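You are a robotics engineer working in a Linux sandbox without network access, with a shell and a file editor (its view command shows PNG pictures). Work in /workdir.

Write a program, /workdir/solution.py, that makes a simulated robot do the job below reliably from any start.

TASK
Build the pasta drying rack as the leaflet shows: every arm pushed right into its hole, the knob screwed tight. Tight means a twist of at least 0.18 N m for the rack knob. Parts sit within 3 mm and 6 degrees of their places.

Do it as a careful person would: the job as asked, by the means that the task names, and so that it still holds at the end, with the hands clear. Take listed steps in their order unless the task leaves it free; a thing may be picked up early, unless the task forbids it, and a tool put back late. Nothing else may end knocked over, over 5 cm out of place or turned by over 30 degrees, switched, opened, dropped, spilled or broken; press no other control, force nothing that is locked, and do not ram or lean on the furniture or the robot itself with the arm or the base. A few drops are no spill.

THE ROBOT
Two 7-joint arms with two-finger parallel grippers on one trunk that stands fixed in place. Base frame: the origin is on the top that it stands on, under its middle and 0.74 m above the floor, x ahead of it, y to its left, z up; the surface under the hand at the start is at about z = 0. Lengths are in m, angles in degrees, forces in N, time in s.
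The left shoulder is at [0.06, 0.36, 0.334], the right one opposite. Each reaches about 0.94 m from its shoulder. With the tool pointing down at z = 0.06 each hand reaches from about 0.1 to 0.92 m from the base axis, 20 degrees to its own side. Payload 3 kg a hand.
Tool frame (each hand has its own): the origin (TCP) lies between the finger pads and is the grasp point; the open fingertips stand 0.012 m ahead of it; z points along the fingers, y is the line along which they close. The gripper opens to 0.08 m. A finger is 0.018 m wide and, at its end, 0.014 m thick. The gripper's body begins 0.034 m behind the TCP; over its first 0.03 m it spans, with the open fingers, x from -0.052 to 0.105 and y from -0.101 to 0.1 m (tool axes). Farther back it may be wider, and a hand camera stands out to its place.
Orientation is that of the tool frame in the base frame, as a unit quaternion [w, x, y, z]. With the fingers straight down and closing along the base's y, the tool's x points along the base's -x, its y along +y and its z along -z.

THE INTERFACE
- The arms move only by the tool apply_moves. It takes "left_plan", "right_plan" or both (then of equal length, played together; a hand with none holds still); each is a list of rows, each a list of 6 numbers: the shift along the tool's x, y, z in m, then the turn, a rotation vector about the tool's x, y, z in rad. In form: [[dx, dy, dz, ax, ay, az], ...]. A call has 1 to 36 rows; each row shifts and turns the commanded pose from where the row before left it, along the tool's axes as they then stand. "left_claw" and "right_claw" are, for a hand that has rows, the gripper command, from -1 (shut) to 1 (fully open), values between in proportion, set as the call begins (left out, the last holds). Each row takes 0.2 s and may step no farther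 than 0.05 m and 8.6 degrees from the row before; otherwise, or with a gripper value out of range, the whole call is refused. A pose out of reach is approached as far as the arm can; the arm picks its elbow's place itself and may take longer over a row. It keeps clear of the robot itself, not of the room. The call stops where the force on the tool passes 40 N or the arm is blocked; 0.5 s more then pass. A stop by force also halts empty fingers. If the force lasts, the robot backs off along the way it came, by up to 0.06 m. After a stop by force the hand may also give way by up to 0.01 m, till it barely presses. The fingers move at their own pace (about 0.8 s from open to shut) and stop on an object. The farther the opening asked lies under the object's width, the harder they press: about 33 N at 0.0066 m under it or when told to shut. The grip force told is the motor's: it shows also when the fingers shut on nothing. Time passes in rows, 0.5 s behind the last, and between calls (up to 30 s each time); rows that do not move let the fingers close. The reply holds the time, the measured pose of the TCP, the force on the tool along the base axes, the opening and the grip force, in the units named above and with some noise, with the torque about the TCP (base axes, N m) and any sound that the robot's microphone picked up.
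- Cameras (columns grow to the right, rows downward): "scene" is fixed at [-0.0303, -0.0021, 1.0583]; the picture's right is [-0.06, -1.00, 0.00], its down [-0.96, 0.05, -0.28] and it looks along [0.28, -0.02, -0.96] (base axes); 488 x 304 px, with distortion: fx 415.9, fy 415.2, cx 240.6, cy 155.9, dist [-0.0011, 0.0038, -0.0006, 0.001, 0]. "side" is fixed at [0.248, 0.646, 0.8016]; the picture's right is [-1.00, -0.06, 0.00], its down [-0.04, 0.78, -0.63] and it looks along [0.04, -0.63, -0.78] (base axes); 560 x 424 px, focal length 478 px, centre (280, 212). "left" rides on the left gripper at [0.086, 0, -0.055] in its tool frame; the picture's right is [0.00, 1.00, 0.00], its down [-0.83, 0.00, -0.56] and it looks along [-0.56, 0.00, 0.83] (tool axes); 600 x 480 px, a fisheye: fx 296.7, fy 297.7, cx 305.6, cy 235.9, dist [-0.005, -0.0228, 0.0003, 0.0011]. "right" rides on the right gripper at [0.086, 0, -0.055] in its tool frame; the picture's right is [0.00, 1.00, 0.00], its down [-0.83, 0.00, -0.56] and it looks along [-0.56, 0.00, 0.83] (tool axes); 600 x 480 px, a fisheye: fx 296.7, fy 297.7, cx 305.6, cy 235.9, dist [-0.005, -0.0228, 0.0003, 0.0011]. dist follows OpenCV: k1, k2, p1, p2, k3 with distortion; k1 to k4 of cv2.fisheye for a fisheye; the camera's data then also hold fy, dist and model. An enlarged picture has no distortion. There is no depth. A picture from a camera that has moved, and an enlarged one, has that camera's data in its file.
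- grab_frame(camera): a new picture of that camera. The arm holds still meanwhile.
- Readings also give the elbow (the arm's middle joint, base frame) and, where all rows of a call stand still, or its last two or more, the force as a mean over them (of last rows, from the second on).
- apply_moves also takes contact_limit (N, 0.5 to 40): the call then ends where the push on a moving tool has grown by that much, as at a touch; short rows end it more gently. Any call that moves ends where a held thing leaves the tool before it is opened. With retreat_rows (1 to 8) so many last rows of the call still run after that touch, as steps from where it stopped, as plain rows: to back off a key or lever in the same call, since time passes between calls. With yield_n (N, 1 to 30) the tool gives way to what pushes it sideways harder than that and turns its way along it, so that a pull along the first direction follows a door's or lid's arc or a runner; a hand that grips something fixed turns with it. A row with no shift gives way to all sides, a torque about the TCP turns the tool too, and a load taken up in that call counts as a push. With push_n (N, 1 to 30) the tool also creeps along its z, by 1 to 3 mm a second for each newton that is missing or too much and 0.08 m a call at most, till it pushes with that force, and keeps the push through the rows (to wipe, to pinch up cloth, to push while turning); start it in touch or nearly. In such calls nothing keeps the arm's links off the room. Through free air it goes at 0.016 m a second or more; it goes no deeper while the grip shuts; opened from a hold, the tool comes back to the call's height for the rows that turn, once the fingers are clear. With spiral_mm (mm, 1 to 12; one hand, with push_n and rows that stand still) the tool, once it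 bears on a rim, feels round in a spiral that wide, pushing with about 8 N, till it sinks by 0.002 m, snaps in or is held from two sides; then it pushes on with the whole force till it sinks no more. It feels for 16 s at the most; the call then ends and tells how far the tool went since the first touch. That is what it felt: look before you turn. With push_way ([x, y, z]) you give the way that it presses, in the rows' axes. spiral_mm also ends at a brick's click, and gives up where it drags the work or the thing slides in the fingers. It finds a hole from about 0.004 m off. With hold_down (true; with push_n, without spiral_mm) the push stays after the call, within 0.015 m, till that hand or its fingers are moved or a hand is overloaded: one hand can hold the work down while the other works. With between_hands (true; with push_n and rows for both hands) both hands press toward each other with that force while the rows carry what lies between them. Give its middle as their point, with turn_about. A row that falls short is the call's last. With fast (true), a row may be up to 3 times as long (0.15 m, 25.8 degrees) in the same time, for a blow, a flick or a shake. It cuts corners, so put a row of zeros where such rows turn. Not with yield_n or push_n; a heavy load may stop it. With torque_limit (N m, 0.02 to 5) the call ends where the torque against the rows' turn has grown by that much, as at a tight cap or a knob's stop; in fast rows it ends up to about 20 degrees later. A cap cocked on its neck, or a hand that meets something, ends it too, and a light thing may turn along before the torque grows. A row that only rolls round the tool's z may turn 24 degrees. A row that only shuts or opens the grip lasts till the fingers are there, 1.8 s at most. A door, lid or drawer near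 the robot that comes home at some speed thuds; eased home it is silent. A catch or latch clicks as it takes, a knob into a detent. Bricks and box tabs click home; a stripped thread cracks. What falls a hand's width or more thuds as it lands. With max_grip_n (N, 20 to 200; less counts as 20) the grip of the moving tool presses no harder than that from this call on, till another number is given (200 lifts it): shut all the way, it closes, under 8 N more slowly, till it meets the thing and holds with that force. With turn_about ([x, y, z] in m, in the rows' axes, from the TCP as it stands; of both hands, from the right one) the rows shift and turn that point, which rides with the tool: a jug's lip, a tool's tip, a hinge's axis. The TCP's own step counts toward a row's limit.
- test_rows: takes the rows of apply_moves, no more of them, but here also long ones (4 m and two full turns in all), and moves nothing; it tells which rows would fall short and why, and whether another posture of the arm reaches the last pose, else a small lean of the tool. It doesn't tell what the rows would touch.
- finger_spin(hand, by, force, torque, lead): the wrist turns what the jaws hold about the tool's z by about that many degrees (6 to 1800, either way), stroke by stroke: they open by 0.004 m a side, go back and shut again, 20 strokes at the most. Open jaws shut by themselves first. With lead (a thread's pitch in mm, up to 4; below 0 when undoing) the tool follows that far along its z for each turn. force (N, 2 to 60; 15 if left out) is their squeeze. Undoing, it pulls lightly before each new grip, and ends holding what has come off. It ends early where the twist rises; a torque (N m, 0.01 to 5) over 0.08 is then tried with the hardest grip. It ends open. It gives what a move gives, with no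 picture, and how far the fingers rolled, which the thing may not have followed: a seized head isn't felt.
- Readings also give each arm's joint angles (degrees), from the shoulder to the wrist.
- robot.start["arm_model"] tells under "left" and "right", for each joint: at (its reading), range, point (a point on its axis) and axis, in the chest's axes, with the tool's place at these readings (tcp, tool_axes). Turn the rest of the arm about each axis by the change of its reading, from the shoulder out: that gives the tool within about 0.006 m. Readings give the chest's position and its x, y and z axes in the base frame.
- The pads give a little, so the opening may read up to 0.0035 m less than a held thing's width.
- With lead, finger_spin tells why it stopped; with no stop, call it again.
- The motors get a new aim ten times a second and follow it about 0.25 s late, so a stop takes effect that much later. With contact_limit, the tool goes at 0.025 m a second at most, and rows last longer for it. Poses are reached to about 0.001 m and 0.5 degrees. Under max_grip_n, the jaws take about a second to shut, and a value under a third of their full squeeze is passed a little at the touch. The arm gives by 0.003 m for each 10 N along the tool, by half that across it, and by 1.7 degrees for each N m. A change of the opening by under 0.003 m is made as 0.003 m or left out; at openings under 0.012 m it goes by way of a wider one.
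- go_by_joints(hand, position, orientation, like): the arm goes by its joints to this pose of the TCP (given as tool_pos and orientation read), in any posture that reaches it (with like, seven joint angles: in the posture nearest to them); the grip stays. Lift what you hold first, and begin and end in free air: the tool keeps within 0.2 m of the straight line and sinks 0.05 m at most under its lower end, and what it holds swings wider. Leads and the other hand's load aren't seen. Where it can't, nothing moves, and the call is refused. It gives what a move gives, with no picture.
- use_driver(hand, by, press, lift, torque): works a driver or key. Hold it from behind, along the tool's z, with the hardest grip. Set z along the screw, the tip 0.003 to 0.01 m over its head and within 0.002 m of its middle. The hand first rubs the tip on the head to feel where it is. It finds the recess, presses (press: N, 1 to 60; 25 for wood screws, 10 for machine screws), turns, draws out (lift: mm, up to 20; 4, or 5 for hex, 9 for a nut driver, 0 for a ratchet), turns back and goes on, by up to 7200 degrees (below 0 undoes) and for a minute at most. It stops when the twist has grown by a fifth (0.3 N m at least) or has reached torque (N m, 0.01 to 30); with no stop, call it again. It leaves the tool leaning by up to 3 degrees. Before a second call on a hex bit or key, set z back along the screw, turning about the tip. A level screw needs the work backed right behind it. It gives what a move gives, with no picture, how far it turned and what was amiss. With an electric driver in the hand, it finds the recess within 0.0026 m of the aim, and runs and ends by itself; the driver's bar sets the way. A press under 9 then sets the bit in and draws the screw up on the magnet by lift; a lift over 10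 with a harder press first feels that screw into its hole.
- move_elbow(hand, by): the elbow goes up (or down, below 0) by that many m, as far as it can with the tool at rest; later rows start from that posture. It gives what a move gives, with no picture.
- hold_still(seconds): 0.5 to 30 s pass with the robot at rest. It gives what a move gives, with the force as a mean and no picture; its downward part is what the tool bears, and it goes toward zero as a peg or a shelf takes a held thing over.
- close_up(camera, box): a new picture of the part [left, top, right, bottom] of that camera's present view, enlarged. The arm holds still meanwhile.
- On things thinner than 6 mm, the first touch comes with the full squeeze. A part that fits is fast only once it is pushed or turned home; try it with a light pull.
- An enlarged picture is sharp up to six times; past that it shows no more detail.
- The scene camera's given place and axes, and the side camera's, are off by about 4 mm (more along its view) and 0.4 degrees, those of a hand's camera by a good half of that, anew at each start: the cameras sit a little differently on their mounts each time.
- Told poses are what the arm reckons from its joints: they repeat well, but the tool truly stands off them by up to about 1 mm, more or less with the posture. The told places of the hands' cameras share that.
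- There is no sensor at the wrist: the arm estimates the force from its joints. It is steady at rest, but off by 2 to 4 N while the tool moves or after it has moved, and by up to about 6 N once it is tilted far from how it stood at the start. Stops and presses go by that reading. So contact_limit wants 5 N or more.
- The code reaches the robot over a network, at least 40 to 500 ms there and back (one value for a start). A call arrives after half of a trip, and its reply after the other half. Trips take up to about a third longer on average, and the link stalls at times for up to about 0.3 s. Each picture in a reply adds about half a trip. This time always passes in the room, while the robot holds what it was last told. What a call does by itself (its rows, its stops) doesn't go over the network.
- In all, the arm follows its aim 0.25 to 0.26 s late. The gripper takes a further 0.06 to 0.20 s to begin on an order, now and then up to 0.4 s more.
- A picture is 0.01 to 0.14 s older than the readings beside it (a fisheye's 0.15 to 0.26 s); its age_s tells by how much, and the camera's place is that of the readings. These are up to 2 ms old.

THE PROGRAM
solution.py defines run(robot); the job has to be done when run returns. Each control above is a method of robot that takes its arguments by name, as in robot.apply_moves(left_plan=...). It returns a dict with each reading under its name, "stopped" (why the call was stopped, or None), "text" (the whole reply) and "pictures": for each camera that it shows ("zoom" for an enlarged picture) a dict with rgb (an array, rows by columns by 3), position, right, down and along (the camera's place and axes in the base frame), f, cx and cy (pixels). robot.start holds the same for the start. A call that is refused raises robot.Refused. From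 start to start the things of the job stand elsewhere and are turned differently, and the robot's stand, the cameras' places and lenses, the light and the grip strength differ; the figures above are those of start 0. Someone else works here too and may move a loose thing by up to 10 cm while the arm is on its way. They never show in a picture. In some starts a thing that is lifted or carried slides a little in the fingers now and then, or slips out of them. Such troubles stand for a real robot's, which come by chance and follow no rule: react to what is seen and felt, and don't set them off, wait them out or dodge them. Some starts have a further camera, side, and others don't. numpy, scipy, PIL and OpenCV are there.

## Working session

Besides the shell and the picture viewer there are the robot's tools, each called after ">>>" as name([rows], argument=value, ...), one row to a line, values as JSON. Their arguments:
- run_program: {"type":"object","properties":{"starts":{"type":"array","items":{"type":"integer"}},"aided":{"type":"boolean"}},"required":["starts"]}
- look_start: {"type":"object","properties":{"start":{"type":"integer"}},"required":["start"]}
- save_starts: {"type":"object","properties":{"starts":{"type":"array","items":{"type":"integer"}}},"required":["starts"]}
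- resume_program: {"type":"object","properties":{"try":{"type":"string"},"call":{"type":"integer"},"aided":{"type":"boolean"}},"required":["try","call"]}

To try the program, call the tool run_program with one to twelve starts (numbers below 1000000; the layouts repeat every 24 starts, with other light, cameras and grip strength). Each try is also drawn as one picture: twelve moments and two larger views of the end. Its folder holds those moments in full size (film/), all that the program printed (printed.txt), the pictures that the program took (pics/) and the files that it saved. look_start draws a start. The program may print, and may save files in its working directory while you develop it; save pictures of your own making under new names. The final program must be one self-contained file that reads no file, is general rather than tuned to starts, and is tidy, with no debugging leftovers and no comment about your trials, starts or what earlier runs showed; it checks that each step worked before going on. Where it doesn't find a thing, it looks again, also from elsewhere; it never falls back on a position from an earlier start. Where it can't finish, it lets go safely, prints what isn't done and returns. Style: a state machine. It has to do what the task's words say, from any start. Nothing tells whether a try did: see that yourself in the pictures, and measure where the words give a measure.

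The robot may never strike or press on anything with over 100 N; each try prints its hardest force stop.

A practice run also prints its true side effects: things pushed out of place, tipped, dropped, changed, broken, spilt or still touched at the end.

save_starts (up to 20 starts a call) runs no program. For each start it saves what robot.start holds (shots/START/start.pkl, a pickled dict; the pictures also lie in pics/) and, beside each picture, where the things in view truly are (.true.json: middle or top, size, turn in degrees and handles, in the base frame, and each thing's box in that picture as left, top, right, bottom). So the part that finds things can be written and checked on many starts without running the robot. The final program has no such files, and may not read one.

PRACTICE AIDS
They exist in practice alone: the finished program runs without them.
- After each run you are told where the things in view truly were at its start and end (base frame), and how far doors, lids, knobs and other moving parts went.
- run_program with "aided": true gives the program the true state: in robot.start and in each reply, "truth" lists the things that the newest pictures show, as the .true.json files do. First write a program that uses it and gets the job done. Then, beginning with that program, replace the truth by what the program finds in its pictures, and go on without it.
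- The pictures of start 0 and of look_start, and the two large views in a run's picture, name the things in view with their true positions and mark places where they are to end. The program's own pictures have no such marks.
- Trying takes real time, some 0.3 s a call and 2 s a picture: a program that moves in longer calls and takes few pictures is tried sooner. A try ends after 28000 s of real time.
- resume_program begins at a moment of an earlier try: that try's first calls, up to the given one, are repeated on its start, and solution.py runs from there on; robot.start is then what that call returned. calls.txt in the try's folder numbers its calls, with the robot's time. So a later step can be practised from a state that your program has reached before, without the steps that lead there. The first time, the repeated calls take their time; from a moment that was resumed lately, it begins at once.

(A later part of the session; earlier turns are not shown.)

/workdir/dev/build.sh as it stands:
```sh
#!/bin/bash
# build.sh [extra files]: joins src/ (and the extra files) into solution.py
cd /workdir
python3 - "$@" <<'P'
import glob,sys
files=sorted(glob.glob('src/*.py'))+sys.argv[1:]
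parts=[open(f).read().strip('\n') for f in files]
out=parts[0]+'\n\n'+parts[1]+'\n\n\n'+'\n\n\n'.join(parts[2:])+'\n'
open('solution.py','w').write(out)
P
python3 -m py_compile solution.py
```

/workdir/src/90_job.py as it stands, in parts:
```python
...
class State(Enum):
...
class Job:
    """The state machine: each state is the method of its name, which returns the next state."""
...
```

```bash
cd /workdir && grep -v '^ *[0-9]* *[0-9.]* c[0-9]*   ' runs/036_start1/log.txt | grep -v 'CHOOSE -> [^P]\|PICK -> \(INS\|THR\|SET\)\|INSERT -> CH' | cut -c1-210 | sed -n '4,200p' | head -60
```

```text
  110  120.4 c64 SEARCH -> CHOOSE gre(0.162,0.157,12,q1.39) spa(0.395,-0.111,18,q1.35) arm(0.391,-0.296,22,q1.28) arm(0.391,-0.256,22,q1.12) arm(0.391,-0.176,22,q1.11) red(0.213,0.355,18,q1.24) arm(0.390,0.350,
  112  120.4 c64 MOVE_STAND -> CHOOSE 
  113  120.4 c64 CHOOSE -> PICK spacer [314.7, -129.3, 16.2] right SET_DOWN None score 0.42 q[21.0, -3.0, 23.0, 166.0, -9.0, 16.0, -27.0]
  137  148.6 c76 STOP apply_moves stopped in row 6 (right hand): the force on the tool changed by as much as was asked
  139  154.4 c78 SET_DOWN -> CHOOSE 
  140  154.4 c78 CHOOSE -> PICK red hub [212.7, 354.7, 17.8] right SET_DOWN None score 0.16 q[52.0, 56.0, 19.0, 77.0, 28.0, 58.0, 62.0]
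  169  189.0 c95 STOP apply_moves stopped in row 6 (right hand): the force on the tool changed by as much as was asked
  171  194.8 c97 SET_DOWN -> CHOOSE 
  172  194.8 c97 CHOOSE -> PICK knob [250.4, -356.3, 23.0] left SET_DOWN None score 0.31 q[42.0, 60.0, 40.0, 75.0, -15.0, 56.0, 89.0]
  207  234.8 c117 STOP apply_moves stopped in row 7 (left hand): the force on the tool changed by as much as was asked
  209  240.9 c119 SET_DOWN -> CHOOSE 
  210  240.9 c119 CHOOSE -> PICK green hub [162.3, 156.6, 12.4] right THREAD None score 0.68 q[48.0, 23.0, 28.0, 132.0, -18.0, 29.0, -14.0]
  249  284.1 c144 THREAD -> CHOOSE 
  251  284.1 c144 CHOOSE -> PICK arm [390.4, 189.1, 24.8] right INSERT (0, 3) score 0.87 q[60.0, 33.0, -1.0, 107.0, 0.0, 40.0, 59.0]
  297  330.4 c172 CHOOSE -> PICK arm [391.1, -175.6, 21.7] right INSERT (0, 1) score 0.57 q[-5.0, 2.0, 33.0, 160.0, -4.0, 18.0, -148.0]
  342  378.9 c200 CHOOSE -> PICK arm [390.4, 229.1, 24.3] left INSERT (0, 2) score 0.59 q[-13.0, -2.0, 36.0, 164.0, 4.0, 17.0, 19.0]
  397  437.5 c233 CHOOSE -> PICK arm [391.2, -215.3, 21.4] right INSERT (0, 0) score 0.76 q[5.0, -0.0, 19.0, 163.0, -0.0, 17.0, 24.0]
  447  490.9 c264 CHOOSE -> PICK spacer [395.2, -111.0, 17.9] right THREAD None score 0.72 q[20.0, 11.0, 10.0, 143.0, 24.0, 38.0, -141.0]
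  481  525.6 c286 THREAD -> CHOOSE 
  481  525.6 c286 CHOOSE -> PICK white hub [68.0, 205.7, 15.9] right THREAD None score 0.32 q[91.0, 22.0, -3.0, 132.0, 50.0, 20.0, -93.0]
  529  571.6 c309 THREAD -> CHOOSE 
  530  571.6 c309 CHOOSE -> PICK arm [390.5, 269.2, 23.2] left INSERT (2, 1) score 0.61 q[-3.0, -3.0, 19.0, 166.0, 4.0, 17.0, 13.0]
  586  623.5 c339 CHOOSE -> PICK arm [390.8, -255.9, 22.0] left INSERT (2, 2) score 1.00 q[61.0, 43.0, 1.0, 91.0, -1.0, 47.0, 62.0]
  641  672.2 c368 CHOOSE -> PICK arm [390.4, 309.3, 23.5] right INSERT (2, 3) score 1.07 q[64.0, 51.0, 0.0, 75.0, -0.0, 54.0, 64.0]
  699  732.3 c400 CHOOSE -> PICK arm [390.8, -296.5, 22.4] left INSERT (2, 0) score 1.05 q[71.0, 50.0, -10.0, 79.0, 9.0, 52.0, 59.0]
  753  787.1 c431 CHOOSE -> PICK spacer [495.8, -469.4, 10.4] right THREAD None score 0.87 q[-29.0, 11.0, 14.0, 147.0, -9.0, 21.0, -53.0]
  795  835.2 c457 THREAD -> CHOOSE 
  796  835.2 c457 CHOOSE -> PICK red hub [528.4, -388.8, 13.4] right THREAD None score 0.91 q[18.0, 14.0, -20.0, 143.0, 12.0, 24.0, -39.0]
  833  867.0 c476 THREAD -> CHOOSE 
  835  867.0 c476 CHOOSE -> PICK arm [390.5, 349.5, 23.3] right INSERT (4, 2) score 0.97 q[68.0, 61.0, -6.0, 57.0, 5.0, 62.0, 63.0]
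  907  916.0 c505 CHOOSE -> PICK arm [391.0, -336.1, 22.2] left INSERT (4, 0) score 1.04 q[54.0, 59.0, 18.0, 63.0, -18.0, 60.0, 72.0]
  975  972.5 c535 CHOOSE -> PICK arm [390.7, 390.2, 21.9] left INSERT (4, 1) score 0.80 q[-1.0, -4.0, -5.0, 169.0, -1.0, 15.0, -5.0]
 1040 1017.0 c562 CHOOSE -> PICK arm [391.0, -376.2, 21.6] right INSERT (4, 3) score 0.89 q[-5.0, -4.0, 3.0, 169.0, 1.0, 15.0, -4.0]
 1120 1066.7 c591 CHOOSE -> PICK knob [496.5, 474.9, 17.1] left SCREW None score 0.88 q[-15.0, 10.0, 1.0, 147.0, 0.0, 22.0, 1.0]
 1138 1088.5 c602 PICK -> SCREW 
 1156 1100.4 c610 STOP apply_moves stopped in row 3 (left hand): the force on the tool changed by as much as was asked
 1241 1102.1 c611 SPIN {'hand': 'left', 'by': 720, 'force': 20, 'torque': 0.27, 'lead': 1.25} ['fingers rolled: 720.0', 'strokes: 5'] ['stopped', 'text', 'fingers rolled', 'strokes', 'pictures'] [0.2901, 0.016,
 1241 1147.7 c611 SCREW -> TIGHTEN 
 1384 1170.7 c622 SPIN {'hand': 'left', 'by': 1800, 'force': 20, 'torque': 0.27, 'lead': 1.25} ['fingers rolled: 1030.0', 'strokes: 7'] ['stopped', 'text', 'fingers rolled', 'strokes', 'pictures'] [0.2908, 0.01
 1471 1243.5 c625 STOP finger_spin the twist at the wrist rose to the torque asked for
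 1471 1243.5 c625 SPIN {'hand': 'left', 'by': 1800, 'force': 20, 'torque': 0.27, 'lead': 1.25} ['fingers rolled: 431.0', 'strokes: 5', 'stopped: the twist at the wrist rose to the torque asked for'] ['stopped',
 1495 1297.2 c629 STOP finger_spin the twist at the wrist rose to the torque asked for
 1495 1297.2 c629 SPIN {'hand': 'left', 'by': 1800, 'force': 20, 'torque': 0.27, 'lead': 1.25} ['fingers rolled: 1.0', 'strokes: 2', 'stopped: the twist at the wrist rose to the torque asked for'] ['stopped', '
 1497 1311.6 c630 TIGHTEN -> CHOOSE 
 1535 1348.7 c656 INSPECT -> CHOOSE 
 1540 1359.0 c658 FINISH -> END 
```

```bash
cd /workdir && cat py dev/mod.py dev/truth.py; ls -la *.py /tmp/*.py 2>/dev/null | head -40; ls shots/0 shots/0/pics; ls runs | head -40 | tr '\n' ' '
```

```text
#!/bin/bash
cd /workdir; OMP_NUM_THREADS=1 OPENBLAS_NUM_THREADS=1 PYTHONPATH=/workdir/dev:$PYTHONPATH exec python3 "$@"
import glob,sys,types
def load(pattern='/workdir/src/*.py'):
    m=types.ModuleType('sol'); sys.modules['sol']=m
    for f in sorted(glob.glob(pattern)): exec(compile(open(f).read(),f,'exec'),m.__dict__)
    return m
import json,glob,sys
def load(s):
    out={}
    for f in glob.glob(f'/workdir/shots/{s}/pics/*.true.json'):
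        for t in json.load(open(f))['things']:
            out[(t['name'],tuple(t['centre']))]=t
    return sorted(out.values(),key=lambda t:(t['name'],t['centre'][1]))
if __name__=='__main__':
  for s in range(24):
    print('---',s)
    T=load(s)
    for t in T:
        if t['name']!='rack arm': print('  ',t['name'],t['centre'],t['size'],t['yaw'],t['tilt'],t['foot_top_z'],{k:v for k,v in t.items() if k not in('name','centre','size','yaw','tilt','foot_top_z','box')})
    print('   arms',[(t['centre'][0],t['centre'][1],t['yaw']) for t in T if t['name']=='rack arm'])
-rw-r--r-- 1 agent agent     52 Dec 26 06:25 /tmp/ckpt.py
-rw-r--r-- 1 agent agent    241 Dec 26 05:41 /tmp/corr.py
-rw-r--r-- 1 agent agent    819 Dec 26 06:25 /tmp/t1.py
-rw-r--r-- 1 agent agent   1330 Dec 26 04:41 /tmp/t10.py
-rw-r--r-- 1 agent agent    884 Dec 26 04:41 /tmp/t11.py
-rw-r--r-- 1 agent agent    338 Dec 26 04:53 /tmp/t12.py
-rw-r--r-- 1 agent agent    890 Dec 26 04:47 /tmp/t13.py
-rw-r--r-- 1 agent agent   1125 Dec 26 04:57 /tmp/t14.py
-rw-r--r-- 1 agent agent   1348 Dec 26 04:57 /tmp/t15.py
-rw-r--r-- 1 agent agent    888 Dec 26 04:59 /tmp/t16.py
-rw-r--r-- 1 agent agent    798 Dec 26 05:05 /tmp/t17.py
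-rw-r--r-- 1 agent agent    985 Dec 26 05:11 /tmp/t18.py
-rw-r--r-- 1 agent agent    893 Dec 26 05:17 /tmp/t19.py
-rw-r--r-- 1 agent agent    134 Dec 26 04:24 /tmp/t2.py
-rw-r--r-- 1 agent agent    348 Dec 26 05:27 /tmp/t20.py
-rw-r--r-- 1 agent agent   1140 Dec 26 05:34 /tmp/t21.py
-rw-r--r-- 1 agent agent   1524 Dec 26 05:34 /tmp/t22.py
-rw-r--r-- 1 agent agent    599 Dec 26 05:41 /tmp/t23.py
-rw-r--r-- 1 agent agent    288 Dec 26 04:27 /tmp/t3.py
-rw-r--r-- 1 agent agent    153 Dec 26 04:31 /tmp/t4.py
-rw-r--r-- 1 agent agent    672 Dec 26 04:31 /tmp/t5.py
-rw-r--r-- 1 agent agent   1367 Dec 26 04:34 /tmp/t6.py
-rw-r--r-- 1 agent agent    618 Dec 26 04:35 /tmp/t7.py
-rw-r--r-- 1 agent agent    866 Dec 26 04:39 /tmp/t8.py
-rw-r--r-- 1 agent agent    739 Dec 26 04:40 /tmp/t9.py
-rw-r--r-- 1 agent agent      0 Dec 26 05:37 /tmp/x.py
-rw-r--r-- 1 agent agent 114169 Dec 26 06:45 solution.py
shots/0:
pics
start.pkl

shots/0/pics:
000_left.json
000_left.png
000_left.true.json
000_right.json
000_right.png
000_right.true.json
000_scene.json
000_scene.png
000_scene.true.json
000_side.json
000_side.png
000_side.true.json
003_start5 004_start5 005_start5 006_start5 007_start19 008_start19 009_start19 010_start19 011_start19 012_start19 013_start19 014_start5 015_start5 016_start0 016_start14 017_start19 018_start19 019_start19 020_start19 021_start19 022_start19 023_start19 024_start19 025_start19 026_start19 027_start19 028_start19 029_start19 030_start19 031_start19 032_start19 033_start19 034_start19 035_start19 036_start0 036_start1 036_start2 
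```

```bash
cd /workdir && cat > /tmp/stop.py <<'P'
Job.move_stand = lambda self: State.END
P
dev/build.sh dev/hook.py /tmp/stop.py
```

```text
(no output)
```

>>> run_program(starts=[3,4,5,6,7,8,9,10,11,12,13,14])

```text
start 3: the program ran to its end; ended at 110 s after 69 calls; force stops 0; side effects: none; picture: runs/037_start3/film.png
truly, at the start (base frame, m): pasta rack stand middle [0.349, 0.072, 0.141], turned 91.0 degrees; green rack hub middle [0.251, 0.297, 0.021], turned 8.0 degrees; rack arm middle [0.39, 0.44, 0.024], turned 0.0 degrees; rack arm middle [0.39, -0.125, 0.024], turned 0.0 degrees; rack arm middle [0.39, 0.4, 0.024], turned 0.0 degrees; rack arm middle [0.39, -0.165, 0.024], turned 0.0 degrees; rack spacer middle [0.429, -0.076, 0.015], turned 62.0 degrees; white rack hub middle [0.192, 0.404, 0.019], turned -143.0 degrees; rack arm middle [0.39, 0.36, 0.024], turned 0.0 degrees; rack arm middle [0.39, -0.205, 0.024], turned 0.0 degrees; rack arm middle [0.39, 0.32, 0.024], turned 0.0 degrees; rack arm middle [0.39, -0.245, 0.024], turned 0.0 degrees; rack spacer middle [0.243, -0.163, 0.019], turned 146.0 degrees; red rack hub middle [0.055, 0.214, 0.013], turned 158.0 degrees; rack arm middle [0.39, 0.28, 0.024], turned 0.0 degrees; rack arm middle [0.39, -0.285, 0.024], turned 0.0 degrees
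truly, at the end (base frame, m): pasta rack stand middle [0.349, 0.072, 0.141], turned 91.0 degrees; green rack hub middle [0.251, 0.297, 0.021], turned 8.0 degrees; rack arm middle [0.39, 0.44, 0.024], turned 0.0 degrees; rack arm middle [0.39, -0.125, 0.024], turned 0.0 degrees; rack arm middle [0.39, 0.4, 0.024], turned 0.0 degrees; rack arm middle [0.39, -0.165, 0.024], turned 0.0 degrees; rack spacer middle [0.429, -0.076, 0.015], turned 62.0 degrees; white rack hub middle [0.192, 0.404, 0.019], turned -143.0 degrees; rack arm middle [0.39, 0.36, 0.024], turned 0.0 degrees; rack arm middle [0.39, -0.205, 0.024], turned 0.0 degrees; rack arm middle [0.39, 0.32, 0.024], turned 0.0 degrees; rack arm middle [0.39, -0.245, 0.024], turned 0.0 degrees; rack spacer middle [0.243, -0.163, 0.019], turned 146.0 degrees; red rack hub middle [0.055, 0.214, 0.013], turned 158.0 degrees; rack arm middle [0.39, 0.28, 0.024], turned 0.0 degrees; rack arm middle [0.39, -0.285, 0.024], turned 0.0 degrees

start 4: the program ran to its end; ended at 131 s after 79 calls; force stops 0; side effects: none; picture: runs/037_start4/film.png
truly, at the start (base frame, m): pasta rack stand middle [0.294, -0.133, 0.141], turned -167.0 degrees; green rack hub middle [0.225, 0.026, 0.021], turned 160.0 degrees; rack arm middle [0.39, 0.24, 0.024], turned 0.0 degrees; rack arm middle [0.39, -0.325, 0.024], turned 0.0 degrees; rack arm middle [0.39, 0.2, 0.024], turned 0.0 degrees; rack arm middle [0.39, -0.365, 0.024], turned 0.0 degrees; rack spacer middle [0.348, -0.283, 0.017], turned -74.0 degrees; white rack hub middle [0.084, 0.212, 0.013], turned 151.0 degrees; rack arm middle [0.39, 0.16, 0.024], turned 0.0 degrees; rack arm middle [0.39, -0.405, 0.024], turned 0.0 degrees; rack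 arm middle [0.39, 0.12, 0.024], turned 0.0 degrees; rack arm middle [0.39, -0.445, 0.024], turned 0.0 degrees; rack spacer middle [0.284, -0.269, 0.011], turned -2.0 degrees; red rack hub middle [0.106, 0.108, 0.013], turned -64.0 degrees; rack arm middle [0.39, 0.08, 0.024], turned 0.0 degrees; rack arm middle [0.39, -0.485, 0.024], turned 0.0 degrees
truly, at the end (base frame, m): pasta rack stand middle [0.294, -0.133, 0.141], turned -167.0 degrees; green rack hub middle [0.225, 0.026, 0.021], turned 160.0 degrees; rack arm middle [0.39, 0.24, 0.024], turned 0.0 degrees; rack arm middle [0.39, -0.325, 0.024], turned 0.0 degrees; rack arm middle [0.39, 0.2, 0.024], turned 0.0 degrees; rack arm middle [0.39, -0.365, 0.024], turned 0.0 degrees; rack spacer middle [0.348, -0.283, 0.017], turned -74.0 degrees; white rack hub middle [0.084, 0.212, 0.013], turned 151.0 degrees; rack arm middle [0.39, 0.16, 0.024], turned 0.0 degrees; rack arm middle [0.39, -0.405, 0.024], turned 0.0 degrees; rack arm middle [0.39, 0.12, 0.024], turned 0.0 degrees; rack arm middle [0.39, -0.445, 0.024], turned 0.0 degrees; rack spacer middle [0.284, -0.269, 0.011], turned -2.0 degrees; red rack hub middle [0.106, 0.108, 0.013], turned -64.0 degrees; rack arm middle [0.39, 0.08, 0.024], turned 0.0 degrees; rack arm middle [0.39, -0.485, 0.024], turned 0.0 degrees

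start 5: the program ran to its end; ended at 94 s after 67 calls; force stops 0; side effects: none; picture: runs/037_start5/film.png
truly, at the start (base frame, m): pasta rack stand middle [0.334, -0.051, 0.141], turned -120.0 degrees; green rack hub middle [0.057, 0.129, 0.013], turned -69.0 degrees; rack arm middle [0.39, 0.34, 0.024], turned 0.0 degrees; rack arm middle [0.368, -0.223, 0.024], turned 3.0 degrees; rack arm middle [0.39, 0.3, 0.024], turned 0.0 degrees; rack arm middle [0.37, -0.263, 0.024], turned 3.0 degrees; rack spacer middle [0.216, -0.231, 0.019], turned 72.0 degrees; white rack hub middle [0.248, 0.33, 0.021], turned -60.0 degrees; rack arm middle [0.39, 0.26, 0.024], turned 0.0 degrees; rack arm middle [0.373, -0.303, 0.024], turned 3.0 degrees; rack arm middle [0.39, 0.22, 0.024], turned 0.0 degrees; rack arm middle [0.375, -0.343, 0.024], turned 3.0 degrees; rack spacer middle [0.262, -0.35, 0.019], turned 154.0 degrees; red rack hub middle [0.245, 0.203, 0.021], turned 88.0 degrees; rack arm middle [0.39, 0.18, 0.024], turned 0.0 degrees; rack arm middle [0.378, -0.383, 0.024], turned 3.0 degrees
truly, at the end (base frame, m): pasta rack stand middle [0.334, -0.051, 0.141], turned -120.0 degrees; green rack hub middle [0.057, 0.129, 0.013], turned -69.0 degrees; rack arm middle [0.39, 0.34, 0.024], turned 0.0 degrees; rack arm middle [0.368, -0.223, 0.024], turned 3.0 degrees; rack arm middle [0.39, 0.3, 0.024], turned 0.0 degrees; rack arm middle [0.37, -0.263, 0.024], turned 3.0 degrees; rack spacer middle [0.216, -0.231, 0.019], turned 72.0 degrees; white rack hub middle [0.248, 0.33, 0.021], turned -60.0 degrees; rack arm middle [0.39, 0.26, 0.024], turned 0.0 degrees; rack arm middle [0.373, -0.303, 0.024], turned 3.0 degrees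; rack arm middle [0.39, 0.22, 0.024], turned 0.0 degrees; rack arm middle [0.375, -0.343, 0.024], turned 3.0 degrees; rack spacer middle [0.262, -0.35, 0.019], turned 154.0 degrees; red rack hub middle [0.245, 0.203, 0.021], turned 88.0 degrees; rack arm middle [0.39, 0.18, 0.024], turned 0.0 degrees; rack arm middle [0.378, -0.383, 0.024], turned 3.0 degrees

start 6: the program ran to its end; ended at 114 s after 72 calls; force stops 0; side effects: none; picture: runs/037_start6/film.png
truly, at the start (base frame, m): pasta rack stand middle [0.348, -0.131, 0.141], turned -156.0 degrees; green rack hub middle [0.197, 0.039, 0.02], turned -170.0 degrees; rack arm middle [0.391, 0.238, 0.024], turned -1.0 degrees; rack arm middle [0.381, -0.34, 0.024], turned 5.0 degrees; rack arm middle [0.39, 0.198, 0.024], turned -1.0 degrees; rack arm middle [0.384, -0.38, 0.024], turned 5.0 degrees; rack spacer middle [0.317, -0.302, 0.017], turned -162.0 degrees; white rack hub middle [0.151, 0.221, 0.013], turned -77.0 degrees; rack arm middle [0.39, 0.158, 0.024], turned -1.0 degrees; rack arm middle [0.387, -0.419, 0.024], turned 5.0 degrees; rack arm middle [0.389, 0.118, 0.024], turned -1.0 degrees; rack arm middle [0.391, -0.459, 0.024], turned 5.0 degrees; rack spacer middle [0.215, -0.308, 0.016], turned -174.0 degrees; red rack hub middle [0.252, 0.246, 0.021], turned -18.0 degrees; rack arm middle [0.389, 0.078, 0.024], turned -1.0 degrees; rack arm middle [0.394, -0.499, 0.024], turned 5.0 degrees
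truly, at the end (base frame, m): pasta rack stand middle [0.348, -0.131, 0.141], turned -156.0 degrees; green rack hub middle [0.197, 0.039, 0.02], turned -170.0 degrees; rack arm middle [0.391, 0.238, 0.024], turned -1.0 degrees; rack arm middle [0.381, -0.34, 0.024], turned 5.0 degrees; rack arm middle [0.39, 0.198, 0.024], turned -1.0 degrees; rack arm middle [0.384, -0.38, 0.024], turned 5.0 degrees; rack spacer middle [0.317, -0.302, 0.017], turned -162.0 degrees; white rack hub middle [0.151, 0.221, 0.013], turned -77.0 degrees; rack arm middle [0.39, 0.158, 0.024], turned -1.0 degrees; rack arm middle [0.387, -0.419, 0.024], turned 5.0 degrees; rack arm middle [0.389, 0.118, 0.024], turned -1.0 degrees; rack arm middle [0.391, -0.459, 0.024], turned 5.0 degrees; rack spacer middle [0.215, -0.308, 0.016], turned -174.0 degrees; red rack hub middle [0.252, 0.246, 0.021], turned -18.0 degrees; rack arm middle [0.389, 0.078, 0.024], turned -1.0 degrees; rack arm middle [0.394, -0.499, 0.024], turned 5.0 degrees

start 7: the program ran to its end; ended at 111 s after 67 calls; force stops 0; side effects: none; picture: runs/037_start7/film.png
truly, at the start (base frame, m): pasta rack stand middle [0.243, -0.109, 0.141], turned 178.0 degrees; green rack hub middle [0.252, 0.058, 0.021], turned -93.0 degrees; rack arm middle [0.404, 0.24, 0.024], turned -3.0 degrees; rack arm middle [0.369, -0.33, 0.024], turned -1.0 degrees; rack arm middle [0.402, 0.2, 0.024], turned -3.0 degrees; rack arm middle [0.368, -0.37, 0.024], turned -1.0 degrees; rack spacer middle [0.404, -0.289, 0.017], turned -80.0 degrees; white rack hub middle [0.24, 0.19, 0.021], turned 115.0 degrees; rack arm middle [0.4, 0.16, 0.024], turned -3.0 degrees; rack arm middle [0.367, -0.41, 0.024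], turned -1.0 degrees; rack arm middle [0.398, 0.12, 0.024], turned -3.0 degrees; rack arm middle [0.366, -0.45, 0.024], turned -1.0 degrees; rack spacer middle [0.288, -0.262, 0.011], turned 152.0 degrees; red rack hub middle [0.113, 0.053, 0.013], turned 112.0 degrees; rack arm middle [0.396, 0.08, 0.024], turned -3.0 degrees; rack arm middle [0.365, -0.49, 0.024], turned -1.0 degrees
truly, at the end (base frame, m): pasta rack stand middle [0.243, -0.109, 0.141], turned 178.0 degrees; green rack hub middle [0.252, 0.058, 0.021], turned -93.0 degrees; rack arm middle [0.404, 0.24, 0.024], turned -3.0 degrees; rack arm middle [0.369, -0.33, 0.024], turned -1.0 degrees; rack arm middle [0.402, 0.2, 0.024], turned -3.0 degrees; rack arm middle [0.368, -0.37, 0.024], turned -1.0 degrees; rack spacer middle [0.404, -0.289, 0.017], turned -80.0 degrees; white rack hub middle [0.24, 0.19, 0.021], turned 115.0 degrees; rack arm middle [0.4, 0.16, 0.024], turned -3.0 degrees; rack arm middle [0.367, -0.41, 0.024], turned -1.0 degrees; rack arm middle [0.398, 0.12, 0.024], turned -3.0 degrees; rack arm middle [0.366, -0.45, 0.024], turned -1.0 degrees; rack spacer middle [0.288, -0.262, 0.011], turned 152.0 degrees; red rack hub middle [0.113, 0.053, 0.013], turned 112.0 degrees; rack arm middle [0.396, 0.08, 0.024], turned -3.0 degrees; rack arm middle [0.365, -0.49, 0.024], turned -1.0 degrees

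start 8: the program ran to its end; ended at 98 s after 65 calls; force stops 0; side effects: none; picture: runs/037_start8/film.png
truly, at the start (base frame, m): pasta rack stand middle [0.267, -0.135, 0.141], turned -113.0 degrees; green rack hub middle [0.149, 0.058, 0.02], turned 0.0 degrees; rack arm middle [0.34, 0.24, 0.024], turned 0.0 degrees; rack arm middle [0.332, -0.33, 0.024], turned 2.0 degrees; rack arm middle [0.34, 0.2, 0.024], turned 0.0 degrees; rack arm middle [0.333, -0.37, 0.024], turned 2.0 degrees; rack spacer middle [0.189, -0.434, 0.019], turned -121.0 degrees; white rack hub middle [0.198, 0.23, 0.021], turned -60.0 degrees; rack arm middle [0.34, 0.16, 0.024], turned 0.0 degrees; rack arm middle [0.334, -0.41, 0.024], turned 2.0 degrees; rack arm middle [0.34, 0.12, 0.024], turned 0.0 degrees; rack arm middle [0.336, -0.45, 0.024], turned 2.0 degrees; rack spacer middle [0.253, -0.291, 0.017], turned 8.0 degrees; red rack hub middle [0.198, 0.14, 0.021], turned -30.0 degrees; rack arm middle [0.34, 0.08, 0.024], turned 0.0 degrees; rack arm middle [0.337, -0.49, 0.024], turned 2.0 degrees
truly, at the end (base frame, m): pasta rack stand middle [0.267, -0.135, 0.141], turned -113.0 degrees; green rack hub middle [0.149, 0.058, 0.02], turned 0.0 degrees; rack arm middle [0.34, 0.24, 0.024], turned 0.0 degrees; rack arm middle [0.332, -0.33, 0.024], turned 2.0 degrees; rack arm middle [0.34, 0.2, 0.024], turned 0.0 degrees; rack arm middle [0.333, -0.37, 0.024], turned 2.0 degrees; rack spacer middle [0.189, -0.434, 0.019], turned -121.0 degrees; white rack hub middle [0.198, 0.23, 0.021], turned -60.0 degrees; rack arm middle [0.34, 0.16, 0.024], turned 0.0 degrees; rack arm middle [0.334, -0.41, 0.024], turned 2.0 degrees; rack arm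 middle [0.34, 0.12, 0.024], turned 0.0 degrees; rack arm middle [0.336, -0.45, 0.024], turned 2.0 degrees; rack spacer middle [0.253, -0.291, 0.017], turned 8.0 degrees; red rack hub middle [0.198, 0.14, 0.021], turned -30.0 degrees; rack arm middle [0.34, 0.08, 0.024], turned 0.0 degrees; rack arm middle [0.337, -0.49, 0.024], turned 2.0 degrees

start 9: the program ran to its end; ended at 109 s after 68 calls; force stops 0; side effects: none; picture: runs/037_start9/film.png
truly, at the start (base frame, m): pasta rack stand middle [0.338, -0.044, 0.141], turned -92.0 degrees; green rack hub middle [0.243, 0.258, 0.021], turned 10.0 degrees; rack arm middle [0.39, 0.34, 0.024], turned 0.0 degrees; rack arm middle [0.389, -0.229, 0.024], turned 0.0 degrees; rack arm middle [0.39, 0.3, 0.024], turned 0.0 degrees; rack arm middle [0.39, -0.269, 0.024], turned 0.0 degrees; rack spacer middle [0.29, -0.167, 0.011], turned 12.0 degrees; white rack hub middle [0.131, 0.183, 0.013], turned -67.0 degrees; rack arm middle [0.39, 0.26, 0.024], turned 0.0 degrees; rack arm middle [0.39, -0.309, 0.024], turned 0.0 degrees; rack arm middle [0.39, 0.22, 0.024], turned 0.0 degrees; rack arm middle [0.39, -0.349, 0.024], turned 0.0 degrees; rack spacer middle [0.226, -0.314, 0.019], turned -70.0 degrees; red rack hub middle [0.244, 0.356, 0.021], turned 105.0 degrees; rack arm middle [0.39, 0.18, 0.024], turned 0.0 degrees; rack arm middle [0.39, -0.389, 0.024], turned 0.0 degrees
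truly, at the end (base frame, m): pasta rack stand middle [0.338, -0.044, 0.141], turned -92.0 degrees; green rack hub middle [0.243, 0.258, 0.021], turned 10.0 degrees; rack arm middle [0.39, 0.34, 0.024], turned 0.0 degrees; rack arm middle [0.389, -0.229, 0.024], turned 0.0 degrees; rack arm middle [0.39, 0.3, 0.024], turned 0.0 degrees; rack arm middle [0.39, -0.269, 0.024], turned 0.0 degrees; rack spacer middle [0.29, -0.167, 0.011], turned 12.0 degrees; white rack hub middle [0.131, 0.183, 0.013], turned -67.0 degrees; rack arm middle [0.39, 0.26, 0.024], turned 0.0 degrees; rack arm middle [0.39, -0.309, 0.024], turned 0.0 degrees; rack arm middle [0.39, 0.22, 0.024], turned 0.0 degrees; rack arm middle [0.39, -0.349, 0.024], turned 0.0 degrees; rack spacer middle [0.226, -0.314, 0.019], turned -70.0 degrees; red rack hub middle [0.244, 0.356, 0.021], turned 105.0 degrees; rack arm middle [0.39, 0.18, 0.024], turned 0.0 degrees; rack arm middle [0.39, -0.389, 0.024], turned 0.0 degrees

start 10: the program ran to its end; ended at 122 s after 75 calls; force stops 0; side effects: none; picture: runs/037_start10/film.png
truly, at the start (base frame, m): pasta rack stand middle [0.254, -0.003, 0.141], turned -93.0 degrees; green rack hub middle [0.253, 0.191, 0.021], turned 71.0 degrees; rack arm middle [0.4, 0.344, 0.024], turned 0.0 degrees; rack arm middle [0.391, -0.229, 0.024], turned 0.0 degrees; rack arm middle [0.4, 0.304, 0.024], turned 0.0 degrees; rack arm middle [0.391, -0.269, 0.024], turned 0.0 degrees; rack spacer middle [0.233, -0.165, 0.011], turned 43.0 degrees; white rack hub middle [0.101, 0.151, 0.013], turned -93.0 degrees; rack arm middle [0.4, 0.264, 0.024], turned 0.0 degrees; rack arm middle [0.391, -0.309, 0.024], turned 0.0 degrees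; rack arm middle [0.401, 0.224, 0.024], turned 0.0 degrees; rack arm middle [0.391, -0.349, 0.024], turned 0.0 degrees; rack spacer middle [0.251, -0.33, 0.019], turned -90.0 degrees; red rack hub middle [0.226, 0.304, 0.021], turned 56.0 degrees; rack arm middle [0.401, 0.184, 0.024], turned 0.0 degrees; rack arm middle [0.392, -0.389, 0.024], turned 0.0 degrees
truly, at the end (base frame, m): pasta rack stand middle [0.254, -0.003, 0.141], turned -93.0 degrees; green rack hub middle [0.253, 0.191, 0.021], turned 71.0 degrees; rack arm middle [0.4, 0.344, 0.024], turned 0.0 degrees; rack arm middle [0.391, -0.229, 0.024], turned 0.0 degrees; rack arm middle [0.4, 0.304, 0.024], turned 0.0 degrees; rack arm middle [0.391, -0.269, 0.024], turned 0.0 degrees; rack spacer middle [0.233, -0.165, 0.011], turned 43.0 degrees; white rack hub middle [0.101, 0.151, 0.013], turned -93.0 degrees; rack arm middle [0.4, 0.264, 0.024], turned 0.0 degrees; rack arm middle [0.391, -0.309, 0.024], turned 0.0 degrees; rack arm middle [0.401, 0.224, 0.024], turned 0.0 degrees; rack arm middle [0.391, -0.349, 0.024], turned 0.0 degrees; rack spacer middle [0.251, -0.33, 0.019], turned -90.0 degrees; red rack hub middle [0.226, 0.304, 0.021], turned 56.0 degrees; rack arm middle [0.401, 0.184, 0.024], turned 0.0 degrees; rack arm middle [0.392, -0.389, 0.024], turned 0.0 degrees

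start 11: the program ran to its end; ended at 103 s after 66 calls; force stops 0; side effects: none; picture: runs/037_start11/film.png
truly, at the start (base frame, m): pasta rack stand middle [0.243, -0.102, 0.141], turned 152.0 degrees; green rack hub middle [0.113, 0.114, 0.013], turned 22.0 degrees; rack arm middle [0.39, 0.29, 0.024], turned 0.0 degrees; rack arm middle [0.39, -0.275, 0.024], turned 0.0 degrees; rack arm middle [0.39, 0.25, 0.024], turned 0.0 degrees; rack arm middle [0.39, -0.315, 0.024], turned 0.0 degrees; rack spacer middle [0.216, -0.299, 0.019], turned 123.0 degrees; white rack hub middle [0.248, 0.28, 0.021], turned -60.0 degrees; rack arm middle [0.39, 0.21, 0.024], turned 0.0 degrees; rack arm middle [0.39, -0.355, 0.024], turned 0.0 degrees; rack arm middle [0.39, 0.17, 0.024], turned 0.0 degrees; rack arm middle [0.39, -0.395, 0.024], turned 0.0 degrees; rack spacer middle [0.414, -0.214, 0.011], turned -124.0 degrees; red rack hub middle [0.221, 0.19, 0.021], turned -82.0 degrees; rack arm middle [0.39, 0.13, 0.024], turned 0.0 degrees; rack arm middle [0.39, -0.435, 0.024], turned 0.0 degrees
truly, at the end (base frame, m): pasta rack stand middle [0.243, -0.102, 0.141], turned 152.0 degrees; green rack hub middle [0.113, 0.114, 0.013], turned 22.0 degrees; rack arm middle [0.39, 0.29, 0.024], turned 0.0 degrees; rack arm middle [0.39, -0.275, 0.024], turned 0.0 degrees; rack arm middle [0.39, 0.25, 0.024], turned 0.0 degrees; rack arm middle [0.39, -0.315, 0.024], turned 0.0 degrees; rack spacer middle [0.216, -0.299, 0.019], turned 123.0 degrees; white rack hub middle [0.248, 0.28, 0.021], turned -60.0 degrees; rack arm middle [0.39, 0.21, 0.024], turned 0.0 degrees; rack arm middle [0.39, -0.355, 0.024], turned 0.0 degrees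; rack arm middle [0.39, 0.17, 0.024], turned 0.0 degrees; rack arm middle [0.39, -0.395, 0.024], turned 0.0 degrees; rack spacer middle [0.414, -0.214, 0.011], turned -124.0 degrees; red rack hub middle [0.221, 0.19, 0.021], turned -82.0 degrees; rack arm middle [0.39, 0.13, 0.024], turned 0.0 degrees; rack arm middle [0.39, -0.435, 0.024], turned 0.0 degrees

start 12: the program ran to its end; ended at 106 s after 70 calls; force stops 0; side effects: none; picture: runs/037_start12/film.png
truly, at the start (base frame, m): pasta rack stand middle [0.293, -0.048, 0.141], turned -93.0 degrees; green rack hub middle [0.143, 0.197, 0.013], turned -53.0 degrees; rack arm middle [0.39, 0.34, 0.024], turned 0.0 degrees; rack arm middle [0.407, -0.238, 0.024], turned -3.0 degrees; rack arm middle [0.39, 0.3, 0.024], turned 0.0 degrees; rack arm middle [0.405, -0.278, 0.024], turned -3.0 degrees; rack spacer middle [0.24, -0.341, 0.019], turned -170.0 degrees; white rack hub middle [0.248, 0.33, 0.021], turned -60.0 degrees; rack arm middle [0.39, 0.26, 0.024], turned 0.0 degrees; rack arm middle [0.403, -0.318, 0.024], turned -3.0 degrees; rack arm middle [0.39, 0.22, 0.024], turned 0.0 degrees; rack arm middle [0.401, -0.358, 0.024], turned -3.0 degrees; rack spacer middle [0.253, -0.172, 0.011], turned 105.0 degrees; red rack hub middle [0.045, 0.126, 0.013], turned 30.0 degrees; rack arm middle [0.39, 0.18, 0.024], turned 0.0 degrees; rack arm middle [0.398, -0.398, 0.024], turned -3.0 degrees
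truly, at the end (base frame, m): pasta rack stand middle [0.293, -0.048, 0.141], turned -93.0 degrees; green rack hub middle [0.143, 0.197, 0.013], turned -53.0 degrees; rack arm middle [0.39, 0.34, 0.024], turned 0.0 degrees; rack arm middle [0.407, -0.238, 0.024], turned -3.0 degrees; rack arm middle [0.39, 0.3, 0.024], turned 0.0 degrees; rack arm middle [0.405, -0.278, 0.024], turned -3.0 degrees; rack spacer middle [0.24, -0.341, 0.019], turned -170.0 degrees; white rack hub middle [0.248, 0.33, 0.021], turned -60.0 degrees; rack arm middle [0.39, 0.26, 0.024], turned 0.0 degrees; rack arm middle [0.403, -0.318, 0.024], turned -3.0 degrees; rack arm middle [0.39, 0.22, 0.024], turned 0.0 degrees; rack arm middle [0.401, -0.358, 0.024], turned -3.0 degrees; rack spacer middle [0.253, -0.172, 0.011], turned 105.0 degrees; red rack hub middle [0.045, 0.126, 0.013], turned 30.0 degrees; rack arm middle [0.39, 0.18, 0.024], turned 0.0 degrees; rack arm middle [0.398, -0.398, 0.024], turned -3.0 degrees

start 13: the program ran to its end; ended at 2016 s after 889 calls; force stops 0; side effects: none; picture: runs/037_start13/film.png
truly, at the start (base frame, m): pasta rack stand middle [0.22, -0.141, 0.141], turned -69.0 degrees; green rack hub middle [0.248, 0.05, 0.021], turned -90.0 degrees; rack arm middle [0.39, 0.24, 0.024], turned 0.0 degrees; rack arm middle [0.389, -0.331, 0.024], turned 0.0 degrees; rack arm middle [0.39, 0.2, 0.024], turned 0.0 degrees; rack arm middle [0.389, -0.371, 0.024], turned 0.0 degrees; rack spacer middle [0.223, -0.354, 0.019], turned 57.0 degrees; white rack hub middle [0.248, 0.23, 0.021], turned -60.0 degrees; rack arm middle [0.39, 0.16, 0.024], turned 0.0 degrees; rack arm middle [0.388, -0.411, 0.024], turned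 0.0 degrees; rack arm middle [0.39, 0.12, 0.024], turned 0.0 degrees; rack arm middle [0.388, -0.451, 0.024], turned 0.0 degrees; rack spacer middle [0.225, -0.288, 0.017], turned -102.0 degrees; red rack hub middle [0.196, 0.134, 0.019], turned -64.0 degrees; rack arm middle [0.39, 0.08, 0.024], turned 0.0 degrees; rack arm middle [0.388, -0.491, 0.024], turned 0.0 degrees
truly, at the end (base frame, m): pasta rack stand middle [0.22, -0.141, 0.141], turned -69.0 degrees; green rack hub middle [0.248, 0.05, 0.021], turned -90.0 degrees; rack arm middle [0.39, 0.24, 0.024], turned 0.0 degrees; rack arm middle [0.389, -0.331, 0.024], turned 0.0 degrees; rack arm middle [0.39, 0.2, 0.024], turned 0.0 degrees; rack arm middle [0.389, -0.371, 0.024], turned 0.0 degrees; rack spacer middle [0.223, -0.354, 0.019], turned 57.0 degrees; white rack hub middle [0.248, 0.23, 0.021], turned -60.0 degrees; rack arm middle [0.39, 0.16, 0.024], turned 0.0 degrees; rack arm middle [0.388, -0.411, 0.024], turned 0.0 degrees; rack arm middle [0.39, 0.12, 0.024], turned 0.0 degrees; rack arm middle [0.388, -0.451, 0.024], turned 0.0 degrees; rack spacer middle [0.225, -0.288, 0.017], turned -102.0 degrees; red rack hub middle [0.196, 0.134, 0.019], turned -64.0 degrees; rack arm middle [0.39, 0.08, 0.024], turned 0.0 degrees; rack arm middle [0.388, -0.491, 0.024], turned 0.0 degrees
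Not done: 1 x green hub not fitted; 2 x spacer not fitted; 1 x white hub not fitted; 1 x red hub not fitted; 1 x knob not fitted; 12 x arm not fitted; the knob is not tight (no red hub is to be found).

start 14: the program ran to its end; ended at 116 s after 75 calls; force stops 0; side effects: none; picture: runs/037_start14/film.png
truly, at the start (base frame, m): pasta rack stand middle [0.246, -0.269, 0.141], turned -80.0 degrees; green rack hub middle [0.124, -0.077, 0.013], turned -40.0 degrees; rack arm middle [0.39, 0.14, 0.024], turned 0.0 degrees; rack arm middle [0.399, -0.427, 0.024], turned -2.0 degrees; rack arm middle [0.39, 0.1, 0.024], turned 0.0 degrees; rack arm middle [0.397, -0.467, 0.024], turned -2.0 degrees; rack spacer middle [0.276, -0.515, 0.019], turned 179.0 degrees; white rack hub middle [0.248, 0.13, 0.021], turned -60.0 degrees; rack arm middle [0.39, 0.06, 0.024], turned 0.0 degrees; rack arm middle [0.396, -0.507, 0.024], turned -2.0 degrees; rack arm middle [0.39, 0.02, 0.024], turned 0.0 degrees; rack arm middle [0.394, -0.547, 0.024], turned -2.0 degrees; rack spacer middle [0.227, -0.516, 0.019], turned 26.0 degrees; red rack hub middle [0.113, 0.105, 0.013], turned -137.0 degrees; rack arm middle [0.39, -0.02, 0.024], turned 0.0 degrees; rack arm middle [0.393, -0.587, 0.024], turned -2.0 degrees
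truly, at the end (base frame, m): pasta rack stand middle [0.246, -0.269, 0.141], turned -80.0 degrees; green rack hub middle [0.124, -0.077, 0.013], turned -40.0 degrees; rack arm middle [0.39, 0.14, 0.024], turned 0.0 degrees; rack arm middle [0.399, -0.427, 0.024], turned -2.0 degrees; rack arm middle [0.39, 0.1, 0.024], turned 0.0 degrees; rack arm middle [0.397, -0.467, 0.024], turned -2.0 degrees; rack spacer middle [0.276, -0.515, 0.019], turned 179.0 degrees; white rack hub middle [0.248, 0.13, 0.021], turned -60.0 degrees; rack arm middle [0.39, 0.06, 0.024], turned 0.0 degrees; rack arm middle [0.396, -0.507, 0.024], turned -2.0 degrees; rack arm middle [0.39, 0.02, 0.024], turned 0.0 degrees; rack arm middle [0.394, -0.547, 0.024], turned -2.0 degrees; rack spacer middle [0.227, -0.516, 0.019], turned 26.0 degrees; red rack hub middle [0.113, 0.105, 0.013], turned -137.0 degrees; rack arm middle [0.39, -0.02, 0.024], turned 0.0 degrees; rack arm middle [0.393, -0.587, 0.024], turned -2.0 degrees
```

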